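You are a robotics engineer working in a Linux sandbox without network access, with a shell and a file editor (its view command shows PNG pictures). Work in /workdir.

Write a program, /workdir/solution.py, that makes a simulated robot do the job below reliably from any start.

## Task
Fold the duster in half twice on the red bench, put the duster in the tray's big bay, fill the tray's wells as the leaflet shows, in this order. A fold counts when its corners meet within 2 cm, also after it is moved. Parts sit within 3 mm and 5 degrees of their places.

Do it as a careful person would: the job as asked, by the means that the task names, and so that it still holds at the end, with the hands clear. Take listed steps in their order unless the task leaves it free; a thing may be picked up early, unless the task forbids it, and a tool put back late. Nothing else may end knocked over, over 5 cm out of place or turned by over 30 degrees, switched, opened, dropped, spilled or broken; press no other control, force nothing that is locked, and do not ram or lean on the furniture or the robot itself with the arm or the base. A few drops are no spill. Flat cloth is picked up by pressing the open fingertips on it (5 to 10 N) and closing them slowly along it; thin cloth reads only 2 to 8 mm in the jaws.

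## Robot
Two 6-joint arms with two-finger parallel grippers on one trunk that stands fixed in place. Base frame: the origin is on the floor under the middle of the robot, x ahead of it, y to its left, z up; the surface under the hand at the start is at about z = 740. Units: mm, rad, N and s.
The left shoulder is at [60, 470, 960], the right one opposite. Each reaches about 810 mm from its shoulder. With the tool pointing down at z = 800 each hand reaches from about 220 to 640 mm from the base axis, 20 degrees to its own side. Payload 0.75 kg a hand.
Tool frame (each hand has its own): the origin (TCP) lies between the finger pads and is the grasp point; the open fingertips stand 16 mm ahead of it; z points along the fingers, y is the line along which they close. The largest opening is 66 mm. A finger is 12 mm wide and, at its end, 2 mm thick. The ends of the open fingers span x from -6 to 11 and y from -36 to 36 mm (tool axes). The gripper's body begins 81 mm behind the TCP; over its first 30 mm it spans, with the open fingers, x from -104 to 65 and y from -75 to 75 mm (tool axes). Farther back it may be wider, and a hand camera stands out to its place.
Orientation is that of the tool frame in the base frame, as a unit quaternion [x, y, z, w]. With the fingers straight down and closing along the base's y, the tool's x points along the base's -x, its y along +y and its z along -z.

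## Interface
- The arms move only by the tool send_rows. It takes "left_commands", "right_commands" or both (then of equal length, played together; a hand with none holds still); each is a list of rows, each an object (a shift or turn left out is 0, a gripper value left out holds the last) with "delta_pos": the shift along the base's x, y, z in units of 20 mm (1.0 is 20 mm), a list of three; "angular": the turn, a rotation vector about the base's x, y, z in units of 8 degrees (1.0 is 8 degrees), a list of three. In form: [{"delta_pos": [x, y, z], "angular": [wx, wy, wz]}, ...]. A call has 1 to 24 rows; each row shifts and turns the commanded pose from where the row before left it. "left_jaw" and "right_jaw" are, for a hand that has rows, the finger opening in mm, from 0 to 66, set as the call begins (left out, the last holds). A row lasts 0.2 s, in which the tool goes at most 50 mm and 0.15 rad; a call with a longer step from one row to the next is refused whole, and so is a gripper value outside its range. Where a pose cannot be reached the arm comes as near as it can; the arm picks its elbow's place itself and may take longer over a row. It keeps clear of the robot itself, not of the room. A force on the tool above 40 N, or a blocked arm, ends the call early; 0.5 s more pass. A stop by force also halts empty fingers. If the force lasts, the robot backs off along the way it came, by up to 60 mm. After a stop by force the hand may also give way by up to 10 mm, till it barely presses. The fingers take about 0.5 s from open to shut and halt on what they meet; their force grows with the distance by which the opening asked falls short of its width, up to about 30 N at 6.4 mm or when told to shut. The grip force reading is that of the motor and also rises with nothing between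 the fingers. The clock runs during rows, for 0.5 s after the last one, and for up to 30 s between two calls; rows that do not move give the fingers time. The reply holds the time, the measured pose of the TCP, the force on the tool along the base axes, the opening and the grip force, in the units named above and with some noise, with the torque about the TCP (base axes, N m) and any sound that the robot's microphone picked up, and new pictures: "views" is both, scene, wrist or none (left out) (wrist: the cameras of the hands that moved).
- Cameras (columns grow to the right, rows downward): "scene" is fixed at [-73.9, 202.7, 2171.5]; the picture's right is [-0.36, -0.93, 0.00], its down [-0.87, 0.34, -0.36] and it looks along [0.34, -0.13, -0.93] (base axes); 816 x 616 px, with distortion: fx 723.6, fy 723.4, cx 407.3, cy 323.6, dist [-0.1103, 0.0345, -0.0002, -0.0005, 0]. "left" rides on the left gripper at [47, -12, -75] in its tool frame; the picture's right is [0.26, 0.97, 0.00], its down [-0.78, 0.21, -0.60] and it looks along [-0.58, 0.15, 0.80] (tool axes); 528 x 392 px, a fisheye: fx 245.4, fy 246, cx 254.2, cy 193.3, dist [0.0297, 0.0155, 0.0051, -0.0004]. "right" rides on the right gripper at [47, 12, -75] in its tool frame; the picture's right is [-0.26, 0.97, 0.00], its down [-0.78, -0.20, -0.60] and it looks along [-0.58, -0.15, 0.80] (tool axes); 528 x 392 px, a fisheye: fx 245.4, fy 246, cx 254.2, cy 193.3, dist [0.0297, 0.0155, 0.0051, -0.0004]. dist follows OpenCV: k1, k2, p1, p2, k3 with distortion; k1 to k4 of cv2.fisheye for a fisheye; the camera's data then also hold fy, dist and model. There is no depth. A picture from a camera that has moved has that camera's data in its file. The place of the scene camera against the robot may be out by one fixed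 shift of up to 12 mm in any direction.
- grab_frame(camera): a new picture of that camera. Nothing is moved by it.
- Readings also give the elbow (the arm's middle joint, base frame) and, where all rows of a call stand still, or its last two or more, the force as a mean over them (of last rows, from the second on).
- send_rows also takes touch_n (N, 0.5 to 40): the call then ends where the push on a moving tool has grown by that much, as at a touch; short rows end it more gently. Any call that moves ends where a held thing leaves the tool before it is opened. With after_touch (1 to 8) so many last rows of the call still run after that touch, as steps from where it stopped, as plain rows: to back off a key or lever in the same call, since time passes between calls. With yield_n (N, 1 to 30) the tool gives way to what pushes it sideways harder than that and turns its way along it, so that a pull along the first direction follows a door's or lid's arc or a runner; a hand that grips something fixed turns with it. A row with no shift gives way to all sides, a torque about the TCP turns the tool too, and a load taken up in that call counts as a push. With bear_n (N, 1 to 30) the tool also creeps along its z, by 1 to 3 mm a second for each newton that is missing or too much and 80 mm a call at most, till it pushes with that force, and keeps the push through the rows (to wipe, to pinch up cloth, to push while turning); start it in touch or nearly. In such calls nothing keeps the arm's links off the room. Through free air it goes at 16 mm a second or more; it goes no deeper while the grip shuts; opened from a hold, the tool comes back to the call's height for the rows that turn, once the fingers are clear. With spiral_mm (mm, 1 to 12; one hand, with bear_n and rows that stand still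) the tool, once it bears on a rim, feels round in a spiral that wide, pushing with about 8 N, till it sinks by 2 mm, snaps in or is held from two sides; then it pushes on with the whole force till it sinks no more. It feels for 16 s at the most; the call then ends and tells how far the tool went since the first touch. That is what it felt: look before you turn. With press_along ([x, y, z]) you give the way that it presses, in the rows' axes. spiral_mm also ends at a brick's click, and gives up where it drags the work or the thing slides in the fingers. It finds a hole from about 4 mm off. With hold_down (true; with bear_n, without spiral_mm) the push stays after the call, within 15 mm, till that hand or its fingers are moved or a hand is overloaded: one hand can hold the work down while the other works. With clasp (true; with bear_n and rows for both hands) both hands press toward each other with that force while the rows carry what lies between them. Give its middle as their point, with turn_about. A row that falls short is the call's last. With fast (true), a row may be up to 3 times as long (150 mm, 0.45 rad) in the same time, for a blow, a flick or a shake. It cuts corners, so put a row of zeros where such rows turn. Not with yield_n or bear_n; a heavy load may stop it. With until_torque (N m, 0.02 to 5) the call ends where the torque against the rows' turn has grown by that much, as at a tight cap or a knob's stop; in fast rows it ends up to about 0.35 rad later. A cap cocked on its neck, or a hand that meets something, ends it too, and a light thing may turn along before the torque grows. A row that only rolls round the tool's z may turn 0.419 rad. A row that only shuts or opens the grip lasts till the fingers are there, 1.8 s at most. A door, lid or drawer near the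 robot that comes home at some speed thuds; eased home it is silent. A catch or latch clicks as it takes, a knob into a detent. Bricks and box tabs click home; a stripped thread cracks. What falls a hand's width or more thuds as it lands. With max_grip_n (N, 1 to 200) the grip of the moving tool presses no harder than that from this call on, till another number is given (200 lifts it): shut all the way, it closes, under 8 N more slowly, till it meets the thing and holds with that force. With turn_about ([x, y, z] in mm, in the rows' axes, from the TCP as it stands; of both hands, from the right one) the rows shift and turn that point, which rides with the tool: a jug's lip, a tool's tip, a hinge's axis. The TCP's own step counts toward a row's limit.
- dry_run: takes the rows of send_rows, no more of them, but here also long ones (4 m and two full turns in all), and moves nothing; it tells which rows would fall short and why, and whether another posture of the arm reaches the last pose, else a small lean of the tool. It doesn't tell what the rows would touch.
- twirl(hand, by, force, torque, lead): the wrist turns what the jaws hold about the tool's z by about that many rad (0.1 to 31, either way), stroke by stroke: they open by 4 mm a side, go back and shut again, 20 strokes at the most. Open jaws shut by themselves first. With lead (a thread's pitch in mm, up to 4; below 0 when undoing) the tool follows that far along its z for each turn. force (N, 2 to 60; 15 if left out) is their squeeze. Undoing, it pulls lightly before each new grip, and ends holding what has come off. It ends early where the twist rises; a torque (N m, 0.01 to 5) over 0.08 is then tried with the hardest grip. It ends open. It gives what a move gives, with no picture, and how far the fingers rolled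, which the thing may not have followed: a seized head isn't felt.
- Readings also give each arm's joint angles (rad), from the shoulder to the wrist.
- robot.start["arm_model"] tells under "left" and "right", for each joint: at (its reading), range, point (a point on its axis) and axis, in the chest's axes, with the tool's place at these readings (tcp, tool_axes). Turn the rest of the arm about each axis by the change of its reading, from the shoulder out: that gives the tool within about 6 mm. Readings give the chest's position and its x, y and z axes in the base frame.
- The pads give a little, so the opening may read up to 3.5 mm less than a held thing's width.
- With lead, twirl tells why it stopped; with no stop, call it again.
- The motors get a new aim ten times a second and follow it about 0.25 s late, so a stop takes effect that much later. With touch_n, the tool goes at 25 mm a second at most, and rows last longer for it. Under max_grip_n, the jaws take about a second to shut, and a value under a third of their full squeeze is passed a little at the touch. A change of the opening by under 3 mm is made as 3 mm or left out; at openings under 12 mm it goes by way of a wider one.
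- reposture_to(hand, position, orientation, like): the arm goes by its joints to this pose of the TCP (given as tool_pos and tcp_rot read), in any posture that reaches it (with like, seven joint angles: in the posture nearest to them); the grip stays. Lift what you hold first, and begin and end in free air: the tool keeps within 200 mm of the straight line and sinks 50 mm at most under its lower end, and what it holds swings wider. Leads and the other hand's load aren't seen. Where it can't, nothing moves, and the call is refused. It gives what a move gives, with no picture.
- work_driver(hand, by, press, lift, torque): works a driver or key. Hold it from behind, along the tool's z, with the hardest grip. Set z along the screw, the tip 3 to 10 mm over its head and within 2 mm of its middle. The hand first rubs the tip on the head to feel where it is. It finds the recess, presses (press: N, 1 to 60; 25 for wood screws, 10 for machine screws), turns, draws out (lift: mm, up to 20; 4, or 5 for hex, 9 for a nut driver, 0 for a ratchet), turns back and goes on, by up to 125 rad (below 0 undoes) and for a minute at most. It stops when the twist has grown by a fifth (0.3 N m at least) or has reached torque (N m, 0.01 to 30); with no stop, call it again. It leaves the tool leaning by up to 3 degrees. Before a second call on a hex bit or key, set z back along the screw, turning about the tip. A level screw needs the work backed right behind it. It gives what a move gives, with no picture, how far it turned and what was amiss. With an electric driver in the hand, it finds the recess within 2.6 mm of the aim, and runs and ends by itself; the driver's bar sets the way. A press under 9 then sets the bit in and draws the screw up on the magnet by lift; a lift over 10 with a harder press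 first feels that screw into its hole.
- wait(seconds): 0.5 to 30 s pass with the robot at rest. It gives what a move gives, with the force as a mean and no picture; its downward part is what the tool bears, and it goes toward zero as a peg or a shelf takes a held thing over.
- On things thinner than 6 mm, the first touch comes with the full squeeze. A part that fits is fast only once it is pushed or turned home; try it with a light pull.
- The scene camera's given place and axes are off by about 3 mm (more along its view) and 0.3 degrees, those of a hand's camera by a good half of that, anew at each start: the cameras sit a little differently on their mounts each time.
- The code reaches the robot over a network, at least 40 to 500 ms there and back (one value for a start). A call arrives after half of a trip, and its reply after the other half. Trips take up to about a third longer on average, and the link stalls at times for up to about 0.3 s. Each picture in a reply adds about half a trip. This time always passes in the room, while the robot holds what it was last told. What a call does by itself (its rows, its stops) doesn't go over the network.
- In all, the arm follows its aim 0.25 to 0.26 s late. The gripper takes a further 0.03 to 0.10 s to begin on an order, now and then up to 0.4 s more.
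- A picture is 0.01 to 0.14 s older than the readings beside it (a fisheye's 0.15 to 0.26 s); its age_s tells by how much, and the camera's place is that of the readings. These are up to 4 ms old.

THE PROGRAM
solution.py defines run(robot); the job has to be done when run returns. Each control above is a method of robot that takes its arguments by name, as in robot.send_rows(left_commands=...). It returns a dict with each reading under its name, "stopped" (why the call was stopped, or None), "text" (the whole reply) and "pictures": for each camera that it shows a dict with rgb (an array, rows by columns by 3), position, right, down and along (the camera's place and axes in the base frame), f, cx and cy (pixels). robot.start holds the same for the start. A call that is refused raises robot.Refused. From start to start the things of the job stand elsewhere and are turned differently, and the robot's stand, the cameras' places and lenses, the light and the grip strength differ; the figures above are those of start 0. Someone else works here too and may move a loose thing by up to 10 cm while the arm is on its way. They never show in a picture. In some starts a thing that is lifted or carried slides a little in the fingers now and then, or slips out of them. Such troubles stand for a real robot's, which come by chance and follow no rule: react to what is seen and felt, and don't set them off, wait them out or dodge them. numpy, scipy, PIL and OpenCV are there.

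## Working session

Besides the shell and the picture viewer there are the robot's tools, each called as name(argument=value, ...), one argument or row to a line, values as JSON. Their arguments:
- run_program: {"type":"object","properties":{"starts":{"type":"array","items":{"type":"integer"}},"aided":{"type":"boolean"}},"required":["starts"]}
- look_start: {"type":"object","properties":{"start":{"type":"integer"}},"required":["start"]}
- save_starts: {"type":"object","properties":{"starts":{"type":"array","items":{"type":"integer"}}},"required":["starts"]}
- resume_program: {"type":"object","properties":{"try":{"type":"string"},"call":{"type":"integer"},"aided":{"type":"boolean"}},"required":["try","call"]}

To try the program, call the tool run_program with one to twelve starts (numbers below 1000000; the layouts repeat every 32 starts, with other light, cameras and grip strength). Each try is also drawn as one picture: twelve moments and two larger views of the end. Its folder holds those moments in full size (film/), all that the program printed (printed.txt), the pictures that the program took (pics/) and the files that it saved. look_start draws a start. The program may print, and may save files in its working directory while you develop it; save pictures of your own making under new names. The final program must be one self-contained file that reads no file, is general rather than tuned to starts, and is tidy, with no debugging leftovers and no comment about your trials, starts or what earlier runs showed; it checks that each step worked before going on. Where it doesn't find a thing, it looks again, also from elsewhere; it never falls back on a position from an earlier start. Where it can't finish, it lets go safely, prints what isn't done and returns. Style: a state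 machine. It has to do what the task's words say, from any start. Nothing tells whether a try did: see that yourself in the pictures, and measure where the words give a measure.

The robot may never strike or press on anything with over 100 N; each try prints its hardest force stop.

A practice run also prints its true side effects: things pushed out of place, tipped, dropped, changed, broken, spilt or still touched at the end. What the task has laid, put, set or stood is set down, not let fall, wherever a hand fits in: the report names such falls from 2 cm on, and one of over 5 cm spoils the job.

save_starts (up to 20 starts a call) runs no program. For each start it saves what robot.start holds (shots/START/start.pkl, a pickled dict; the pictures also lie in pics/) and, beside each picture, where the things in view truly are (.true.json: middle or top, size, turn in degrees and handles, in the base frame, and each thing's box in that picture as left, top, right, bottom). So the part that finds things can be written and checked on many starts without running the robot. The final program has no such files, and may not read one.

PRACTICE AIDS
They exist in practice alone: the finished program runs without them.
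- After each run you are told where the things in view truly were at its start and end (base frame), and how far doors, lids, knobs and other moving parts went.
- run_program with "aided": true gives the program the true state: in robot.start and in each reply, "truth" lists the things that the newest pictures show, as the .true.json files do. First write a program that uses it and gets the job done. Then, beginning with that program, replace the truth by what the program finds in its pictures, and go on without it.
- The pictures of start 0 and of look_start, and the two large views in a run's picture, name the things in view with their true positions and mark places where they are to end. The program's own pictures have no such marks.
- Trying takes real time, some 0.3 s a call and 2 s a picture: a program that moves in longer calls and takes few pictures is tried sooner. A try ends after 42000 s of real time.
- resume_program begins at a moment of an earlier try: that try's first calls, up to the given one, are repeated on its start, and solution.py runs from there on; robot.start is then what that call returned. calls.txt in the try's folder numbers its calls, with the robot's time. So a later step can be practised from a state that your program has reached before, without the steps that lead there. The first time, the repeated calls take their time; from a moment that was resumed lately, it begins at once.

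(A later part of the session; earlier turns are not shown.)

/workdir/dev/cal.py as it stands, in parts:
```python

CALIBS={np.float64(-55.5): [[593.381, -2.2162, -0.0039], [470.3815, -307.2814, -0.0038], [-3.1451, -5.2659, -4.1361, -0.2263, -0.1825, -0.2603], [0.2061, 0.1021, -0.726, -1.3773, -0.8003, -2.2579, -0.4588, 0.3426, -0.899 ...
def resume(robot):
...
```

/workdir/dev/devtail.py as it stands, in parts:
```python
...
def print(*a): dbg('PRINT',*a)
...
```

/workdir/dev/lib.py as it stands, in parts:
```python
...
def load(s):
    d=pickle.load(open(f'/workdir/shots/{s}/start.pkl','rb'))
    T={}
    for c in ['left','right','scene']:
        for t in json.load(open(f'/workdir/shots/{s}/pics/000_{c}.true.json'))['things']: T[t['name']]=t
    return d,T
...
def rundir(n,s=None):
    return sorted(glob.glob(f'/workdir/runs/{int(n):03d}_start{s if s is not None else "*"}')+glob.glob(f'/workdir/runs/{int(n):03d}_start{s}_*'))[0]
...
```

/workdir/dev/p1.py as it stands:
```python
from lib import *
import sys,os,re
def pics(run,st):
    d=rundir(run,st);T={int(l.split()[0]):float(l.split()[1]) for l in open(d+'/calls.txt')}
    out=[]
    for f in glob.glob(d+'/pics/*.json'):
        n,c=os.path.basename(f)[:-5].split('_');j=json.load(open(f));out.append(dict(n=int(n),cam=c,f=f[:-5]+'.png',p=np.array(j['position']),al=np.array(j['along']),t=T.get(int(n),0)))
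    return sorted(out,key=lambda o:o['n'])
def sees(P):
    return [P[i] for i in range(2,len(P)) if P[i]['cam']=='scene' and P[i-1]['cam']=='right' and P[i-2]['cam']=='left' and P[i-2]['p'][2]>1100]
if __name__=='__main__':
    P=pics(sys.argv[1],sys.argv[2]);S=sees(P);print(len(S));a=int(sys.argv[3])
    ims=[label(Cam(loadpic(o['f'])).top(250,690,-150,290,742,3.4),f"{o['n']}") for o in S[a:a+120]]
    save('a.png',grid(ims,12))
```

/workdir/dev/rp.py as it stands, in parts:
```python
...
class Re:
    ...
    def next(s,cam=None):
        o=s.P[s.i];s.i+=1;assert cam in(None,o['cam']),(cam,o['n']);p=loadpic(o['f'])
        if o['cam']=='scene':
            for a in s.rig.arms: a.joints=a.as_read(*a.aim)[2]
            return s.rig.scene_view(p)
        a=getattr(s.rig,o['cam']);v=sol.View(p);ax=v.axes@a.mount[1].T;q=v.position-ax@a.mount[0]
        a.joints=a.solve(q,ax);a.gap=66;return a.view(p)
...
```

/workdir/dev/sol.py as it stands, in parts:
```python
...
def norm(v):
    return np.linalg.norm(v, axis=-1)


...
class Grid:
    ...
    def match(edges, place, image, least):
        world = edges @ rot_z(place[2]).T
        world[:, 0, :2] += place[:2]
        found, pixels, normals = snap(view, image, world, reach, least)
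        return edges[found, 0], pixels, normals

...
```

View /workdir/tmp/a.png

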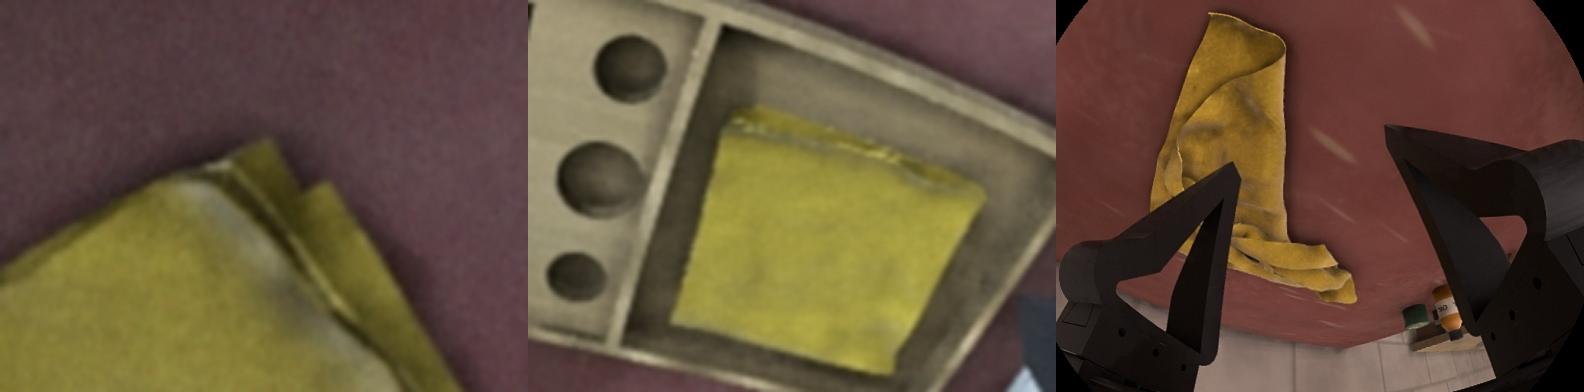

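```bash
cd /workdir/dev; cat > rp5.py <<'E'
from lib import *
import os,re
rows=[]
for d in sorted(glob.glob('/workdir/runs/06[023]_*')+glob.glob('/workdir/runs/059_*')):
    if not os.path.exists(d+'/log.pkl'): continue
    L,S=pickle.load(open(d+'/log.pkl','rb'));txt=[(int(m[1]),m[2]) for l in open(d+'/log.txt') if (m:=re.match(r'\[(\d+)\] *(.*)',l))]
    for i,l in enumerate(L):
        if l[2]['pictures']: continue
        for h in('left','right'):
            f=l[2].get(h+'_ft_force')
            if f is not None and (np.linalg.norm(f)>29 or 'limit' in str(l[2].get('stopped')) and h in l[2]['stopped']):
                st=[t for k,t in txt if k<i and t.startswith('STATE')][-1].split()[1];nx=next((t[:14] for k,t in txt if k>=i and not t.startswith('press')),'')
                rows.append((round(np.linalg.norm(f)),d[-12:],i,h,f,st,nx,str(l[2].get('stopped'))[-110:-45]))
for r in sorted(rows,reverse=True)[:22]+[r for r in rows if r[-1]]: print(*r)
E
python3 rp5.py; cat > rp6.py <<'E'
from p1 import *
P=pics('064',253);d=rundir('064',253)
calls=[l.split() for l in open(d+'/calls.txt')];T=np.array([0]+[float(c[1]) for c in calls]);D=np.diff(T)
print([(c[0],round(x,1)) for c,x in zip(calls,D) if c[3]=='send_rows' and x<0.95])
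E
python3 rp6.py | sed 's/np.float64//g'
```

```text
31 060_start196 135 left [-3.4, 3.2, 30.2] clear_lane down [ 6.1 -2. 
31 060_start191 311 left [-10.1, 21.0, 19.8] fold_again scoop [('l', - 
30 060_start191 312 left [-10.8, 20.7, 18.8] fold_again scoop [('l', - 
29 059_start181 338 left [-15.9, 13.6, 20.1] shake_out >> stopped in  
10 063_start236 680 right [4.4, 7.5, 4.5] fold_again >> stopped in  2 N (the readings are from after the stop) (hand on the other arm
8 059_start181 514 right [5.5, 5.0, 2.1] fold_again >> stopped in  ol passed its limit at 41 N (the readings are from after the stop
7 059_start182 654 left [0.5, -6.1, 3.4] fold_again >> stopped in  1 N (the readings are from after the stop) (hand on the other arm
6 060_start192 706 right [3.3, 4.8, -2.1] fold_again >> stopped in  ol passed its limit at 42 N (the readings are from after the stop
5 060_start192 612 left [-0.8, -2.6, 4.7] shake_out >> stopped in  ol passed its limit at 50 N (the readings are from after the stop
4 060_start199 372 right [3.0, 3.2, 1.0] fold_again >> stopped in  ol passed its limit at 46 N (the readings are from after the stop
4 059_start189 722 left [0.3, -1.9, 3.7] fold_again >> stopped in  ol passed its limit at 41 N (the readings are from after the stop
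4 059_start181 340 left [-1.5, 3.1, 0.8] shake_out >> stopped in  ol passed its limit at 50 N (the readings are from after the stop
2 063_start236 162 left [1.4, -0.9, 0.2] shake_out >> stopped in  ol passed its limit at 49 N (the readings are from after the stop
2 063_start233 265 right [0.0, 0.4, 1.5] fold_again >> stopped in  ol passed its limit at 43 N (the readings are from after the stop
2 060_start199 398 left [1.6, -1.8, -0.5] shake_out >> stopped in  ol passed its limit at 40 N (the readings are from after the stop
0 060_start195 626 left [-0.2, -0.2, -0.3] shake_out >> stopped in  ol passed its limit at 49 N (the readings are from after the stop
4 059_start181 340 left [-1.5, 3.1, 0.8] shake_out >> stopped in  ol passed its limit at 50 N (the readings are from after the stop
8 059_start181 514 right [5.5, 5.0, 2.1] fold_again >> stopped in  ol passed its limit at 41 N (the readings are from after the stop
7 059_start182 654 left [0.5, -6.1, 3.4] fold_again >> stopped in  1 N (the readings are from after the stop) (hand on the other arm
4 059_start189 722 left [0.3, -1.9, 3.7] fold_again >> stopped in  ol passed its limit at 41 N (the readings are from after the stop
5 060_start192 612 left [-0.8, -2.6, 4.7] shake_out >> stopped in  ol passed its limit at 50 N (the readings are from after the stop
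6 060_start192 706 right [3.3, 4.8, -2.1] fold_again >> stopped in  ol passed its limit at 42 N (the readings are from after the stop
0 060_start195 626 left [-0.2, -0.2, -0.3] shake_out >> stopped in  ol passed its limit at 49 N (the readings are from after the stop
4 060_start199 372 right [3.0, 3.2, 1.0] fold_again >> stopped in  ol passed its limit at 46 N (the readings are from after the stop
2 060_start199 398 left [1.6, -1.8, -0.5] shake_out >> stopped in  ol passed its limit at 40 N (the readings are from after the stop
2 063_start233 265 right [0.0, 0.4, 1.5] fold_again >> stopped in  ol passed its limit at 43 N (the readings are from after the stop
2 063_start236 162 left [1.4, -0.9, 0.2] shake_out >> stopped in  ol passed its limit at 49 N (the readings are from after the stop
10 063_start236 680 right [4.4, 7.5, 4.5] fold_again >> stopped in  2 N (the readings are from after the stop) (hand on the other arm
[('1480', (0.9))]
```

```bash
cd /workdir/runs; for f in 063_start233 063_start236 060_start192 060_start199 060_start195; do echo "== $f"; grep -v REC $f/log.txt | grep -B3 -A3 "passed its limit" | sed 's/np.float64//g; s/the force on the tool passed its limit at//; s/(the readings are from after the stop)//; s/; the commanded.*//' | cut -c1-190; done; grep -h "passed its limit" 059*/log.txt | sed 's/the force on the tool passed its limit at//; s/(the readings are from after the stop)//; s/; the commanded.*//'
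```

```text
== 063_start233
[261]    press [('l', 15, (1.7), (747.9)), ('r', 17, (2.1), (740.9))]
[262]    press [('l', 14, (2.5), (748.3))]
[264]    scoop [('l', -24, 42, array([-0. , -4.3,  6.3]), array([-7., 14., 14.]), ''), ('r', 0, 7, array([-1.9, -1.9, -1.1]), array([-4., -3., 19.]), '')]
[265]    >> stopped in row 2 (right hand):  43 N 
[268]    squeeze [3.6, 7.6]
[270]    squeeze [3.6, 2.2]
[271]    scooped [2.2, 2.2] [array([405.4, -73.2, 749.3]), array([513.2, -76.3, 768.2])]
== 063_start236
[158]    close look left [-0.5  0.2  0. ] 82
[160]    press [('l', 17, (0.0), (746.5))]
[161]    pressed [('l', -26, 42, array([ 0.3, -1.7,  5.4]), array([-11.,  12.,  17.]), '')]
[162]    >> stopped in row 1 (left hand):  49 N 
[163]    pinched [22.8] [array([463.1,  30.6, 756.9])]
[166]    TRUTH  [[461, 41, 743], [469, -17, 746], [576, -61, 793], [526, -67, 773]] 0.16 [59. 54.] 
[166] nearest corner [461.7  39.8 742. ] 93.14
--
[678]    go [(2.0, array([348.,  -8., 801.]), 11, 43), (2.5, array([450.,  -1., 802.]), 9, 7)]
[679]    near corner [312.   71.1 742. ] [-0.1  3.6  0. ] 4.34
[679] PRINT fold_again: the hands have no room to hold the duster there
[680]    >> stopped in row 17 (right hand):  42 N  (hand on the other arm)
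[682] STATE read_duster None call 682 t 1541
[682] PRINT Not done: the duster is not folded and in the big bay; the beeswax tin is not in its well; the soap bottle is not in its well; the oil bottle is not in its well; the cork rubber 
== 060_start192
[608]    close look left [-0.6 -1.5  0. ] 65
[610]    press [('l', 16, (-0.1), (745.3))]
[611]    pressed [('l', -23, 35, array([-0.5, -1.3,  4.3]), array([-9., 11., 16.]), '')]
[612]    >> stopped in row 1 (left hand):  50 N 
[613]    pinched [0.0] [array([385.8,   0.1, 759.1])]
[616]    TRUTH  [[554, 31, 741], [377, -4, 741], [444, 5, 745], [569, -31, 825]] 0.30 [68.] 
[616] nearest corner [378.2  -1.4 742. ] 101.84
--
[704]    go [(2.5, array([320.,  -6., 803.]), 15, 25), (2.5, array([424.,   1., 800.]), 12, 24)]
[705]    near corner [285.5  73.6 742. ] [0.6 2.9 0. ] 1.02
[705] PRINT fold_again: the hands have no room to hold the duster there
[706]    >> stopped in row 16 (right hand):  42 N 
[708] STATE read_duster None call 708 t 1423
[713] see 0.20 [130.2 209.9] [(279, -53, 66), (350, -98, 113), (380, -78, 150), (377, 45, 127), (324, 111, 89), (267, 105, 111)]
[713]    frame [[266.0, 102.0], [290.0, -68.0], [390.0, -75.0], [274.0, 107.0]]
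== 060_start199
[370]    go [(1.9, array([318.,  -5., 799.]), 7, 29), (2.1, array([425.,   2., 800.]), 9, 21)]
[371]    near corner [283.5  79.8 742. ] [1.6 9.2 0. ] 6.45
[371] PRINT fold_again: the hands have no room to hold the duster there
[372]    >> stopped in row 17 (right hand):  46 N 
[374] STATE read_duster None call 374 t 745
[379] see 0.29 [196.3 209.8] [(267, -119, 74), (305, -141, 119), (358, -153, 92), (324, 81, 116), (261, 85, 108), (208, -28, 78)]
[379]    frame [[262.0, 89.0], [223.0, -76.0], [379.0, -154.0], [386.0, -13.0]]
--
[394]    close look left [-0.4 -5.   0. ] 59
[396]    press [('l', 20, (-0.0), (746.5))]
[397]    pressed [('l', -70, 43, array([ 2.9, -0.3,  5.3]), array([-13.,  15.,  20.]), '')]
[398]    >> stopped in row 1 (left hand):  40 N 
[399]    pinched [37.0] [array([479.1,  31.6, 759.3])]
[402]    TRUTH  [[518, -44, 746], [480, 43, 747], [572, -81, 816], [568, -39, 775]] 0.18 [58. 59.] 
[402] nearest corner [482.1  41.5 742. ] 85.20
== 060_start195
[622]    close look left [-2.   2.6  0. ] 53
[624]    press [('l', 18, (-0.1), (746.9))]
[625]    pressed [('l', -19, 42, array([-0.2, -0.8,  5.9]), array([-10.,  12.,  18.]), '')]
[626]    >> stopped in row 1 (left hand):  49 N 
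[627]    pinched [1.8] [array([441. ,  26.4, 762.1])]
[629]    go [(1.8, array([ 361.,  177., 1017.]), -90, 11), (2.1, array([ 358.,  -59., 1018.]), 89, 14)]
[630]    go [(1.8, array([ 220.,  175., 1017.]), -91, 10), (2.1, array([ 219.,  -56., 1009.]), 89, 13)]
[340]    >> stopped in row 1 (left hand):  50 N 
[514]    >> stopped in row 2 (right hand):  41 N 
[654]    >> stopped in row 16 (left hand):  41 N  (hand on the other arm)
[722]    >> stopped in row 14 (left hand):  41 N 
```

```bash
cd /workdir; cmp solution.py runs/064_start257/solution.py && echo identical; grep -nE "open\(|pickle|imwrite|imread|truth|dbg|keep\(|np\.save|np\.load|TODO" solution.py; grep -niE "trial|start [0-9]|earlier run|debug" solution.py; grep -n "print(" solution.py; grep -n "#" solution.py | cut -c1-150 | grep -v -- "-----"; sed -n 1476,1482p runs/064_start253/calls.txt
```

```text
identical
2823:            print(f"freeing the hands: {trouble}")
2835:                print(f"{state}: {trouble}")
2840:        print("Not done: " + "; ".join(self.undone()) if self.undone() else "The kit is packed.")
25:BIG_BAY = (63.0, 0.0, 214.0, 216.0)     # middle and size in the tray's frame
28:# The leaflet's plan in the order of its steps: middle and size of each part's well.
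202:JOINT_FRICTION = np.array([2.2, 14.0, 6.5, 1.0, 3.0, 3.0]) * 1e-3   # as lag behind the aim
203:JOINT_SOFTNESS = np.array([0, 3.27, 0.87, 3.33, 5.73, 0]) * 1e-6      # per N mm
467:# Two convex pieces of a finger in tool axes, y counted outward from its pad.
550:# The hand behind the fingers in tool axes: rail, camera, two steps of a bracket, and wrist.
665:PAINT = np.array([100, 65, 63.5])       # the bench's colour in a standard light
1050:    sides: np.ndarray       # the two directions in which the outline leaves it
1299:CORNER_GAP, EDGE_GAP = 44.0, 34.0       # openings that gather a corner and an edge
1300:HEM_GAP, HEM_BITE = 30.0, 29.0          # the opening at a hem, and how much of it is over the cloth
1301:SCOOP_GAP, SCOOP_BITE = 42.0, 32.0      # the same for two plies
1303:CORNER_DEPTH = 0.45     # how far inside a corner the fingertips meet, as a share of the opening
1304:EMPTY_GAP = 0.6         # shut jaws read less with nothing between them
1305:LOOSE_GAP = 5.5         # two plies that read more let the inner one slide out
1306:PRESS_N = 8.5           # as read, with the joints' friction
1723:HEM_MARGIN, END_MARGIN = 36.0, 34.0     # from a corner to the hand that holds it
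1724:END_SAG = 2.5           # how much of its margin a held end loses by hanging in a curve
1725:HEM_SHORT = 22.0        # how far short of the trailing hem the hands let go of the held one
1726:STAGGER = 2.0           # of the first fold's plies, against what the second fold makes them slide
1727:# The ways of the held edge, as (distance from the trailing edge, height). Their tops set the crease.
1731:WIPE_LINES = (115, 27)  # from the near edge
1859:BEVEL = 1.1     # of the square parts' edges
1920:# Ranges of the log red-to-green ratio, the log green-to-blue ratio and the log brightness.
2176:IN_JAWS = (2, 1, 1.5, 1, 4, 2)      # how freely a held part shifts and turns, in tool axes
2577:    # state: how often it may be tried (for each part), and the state that follows a Trouble
2605:        self.corners = None     # of its near side
2606:        self.name = None        # the part in hand
2607:        self.setbacks = 0       # since the duster was last shaken out or folded
2608:        self.shakes = 0         # since it was last folded
2609:        self.balks = 0          # folds tried since it was last spread
1476 3224.6 s send_rows
1477 3224.7 s grab_frame
1478 3226.0 s send_rows
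1479 3227.7 s send_rows
1480 3228.6 s send_rows
1481 3229.8 s send_rows
1482 3235.9 s send_rows
```

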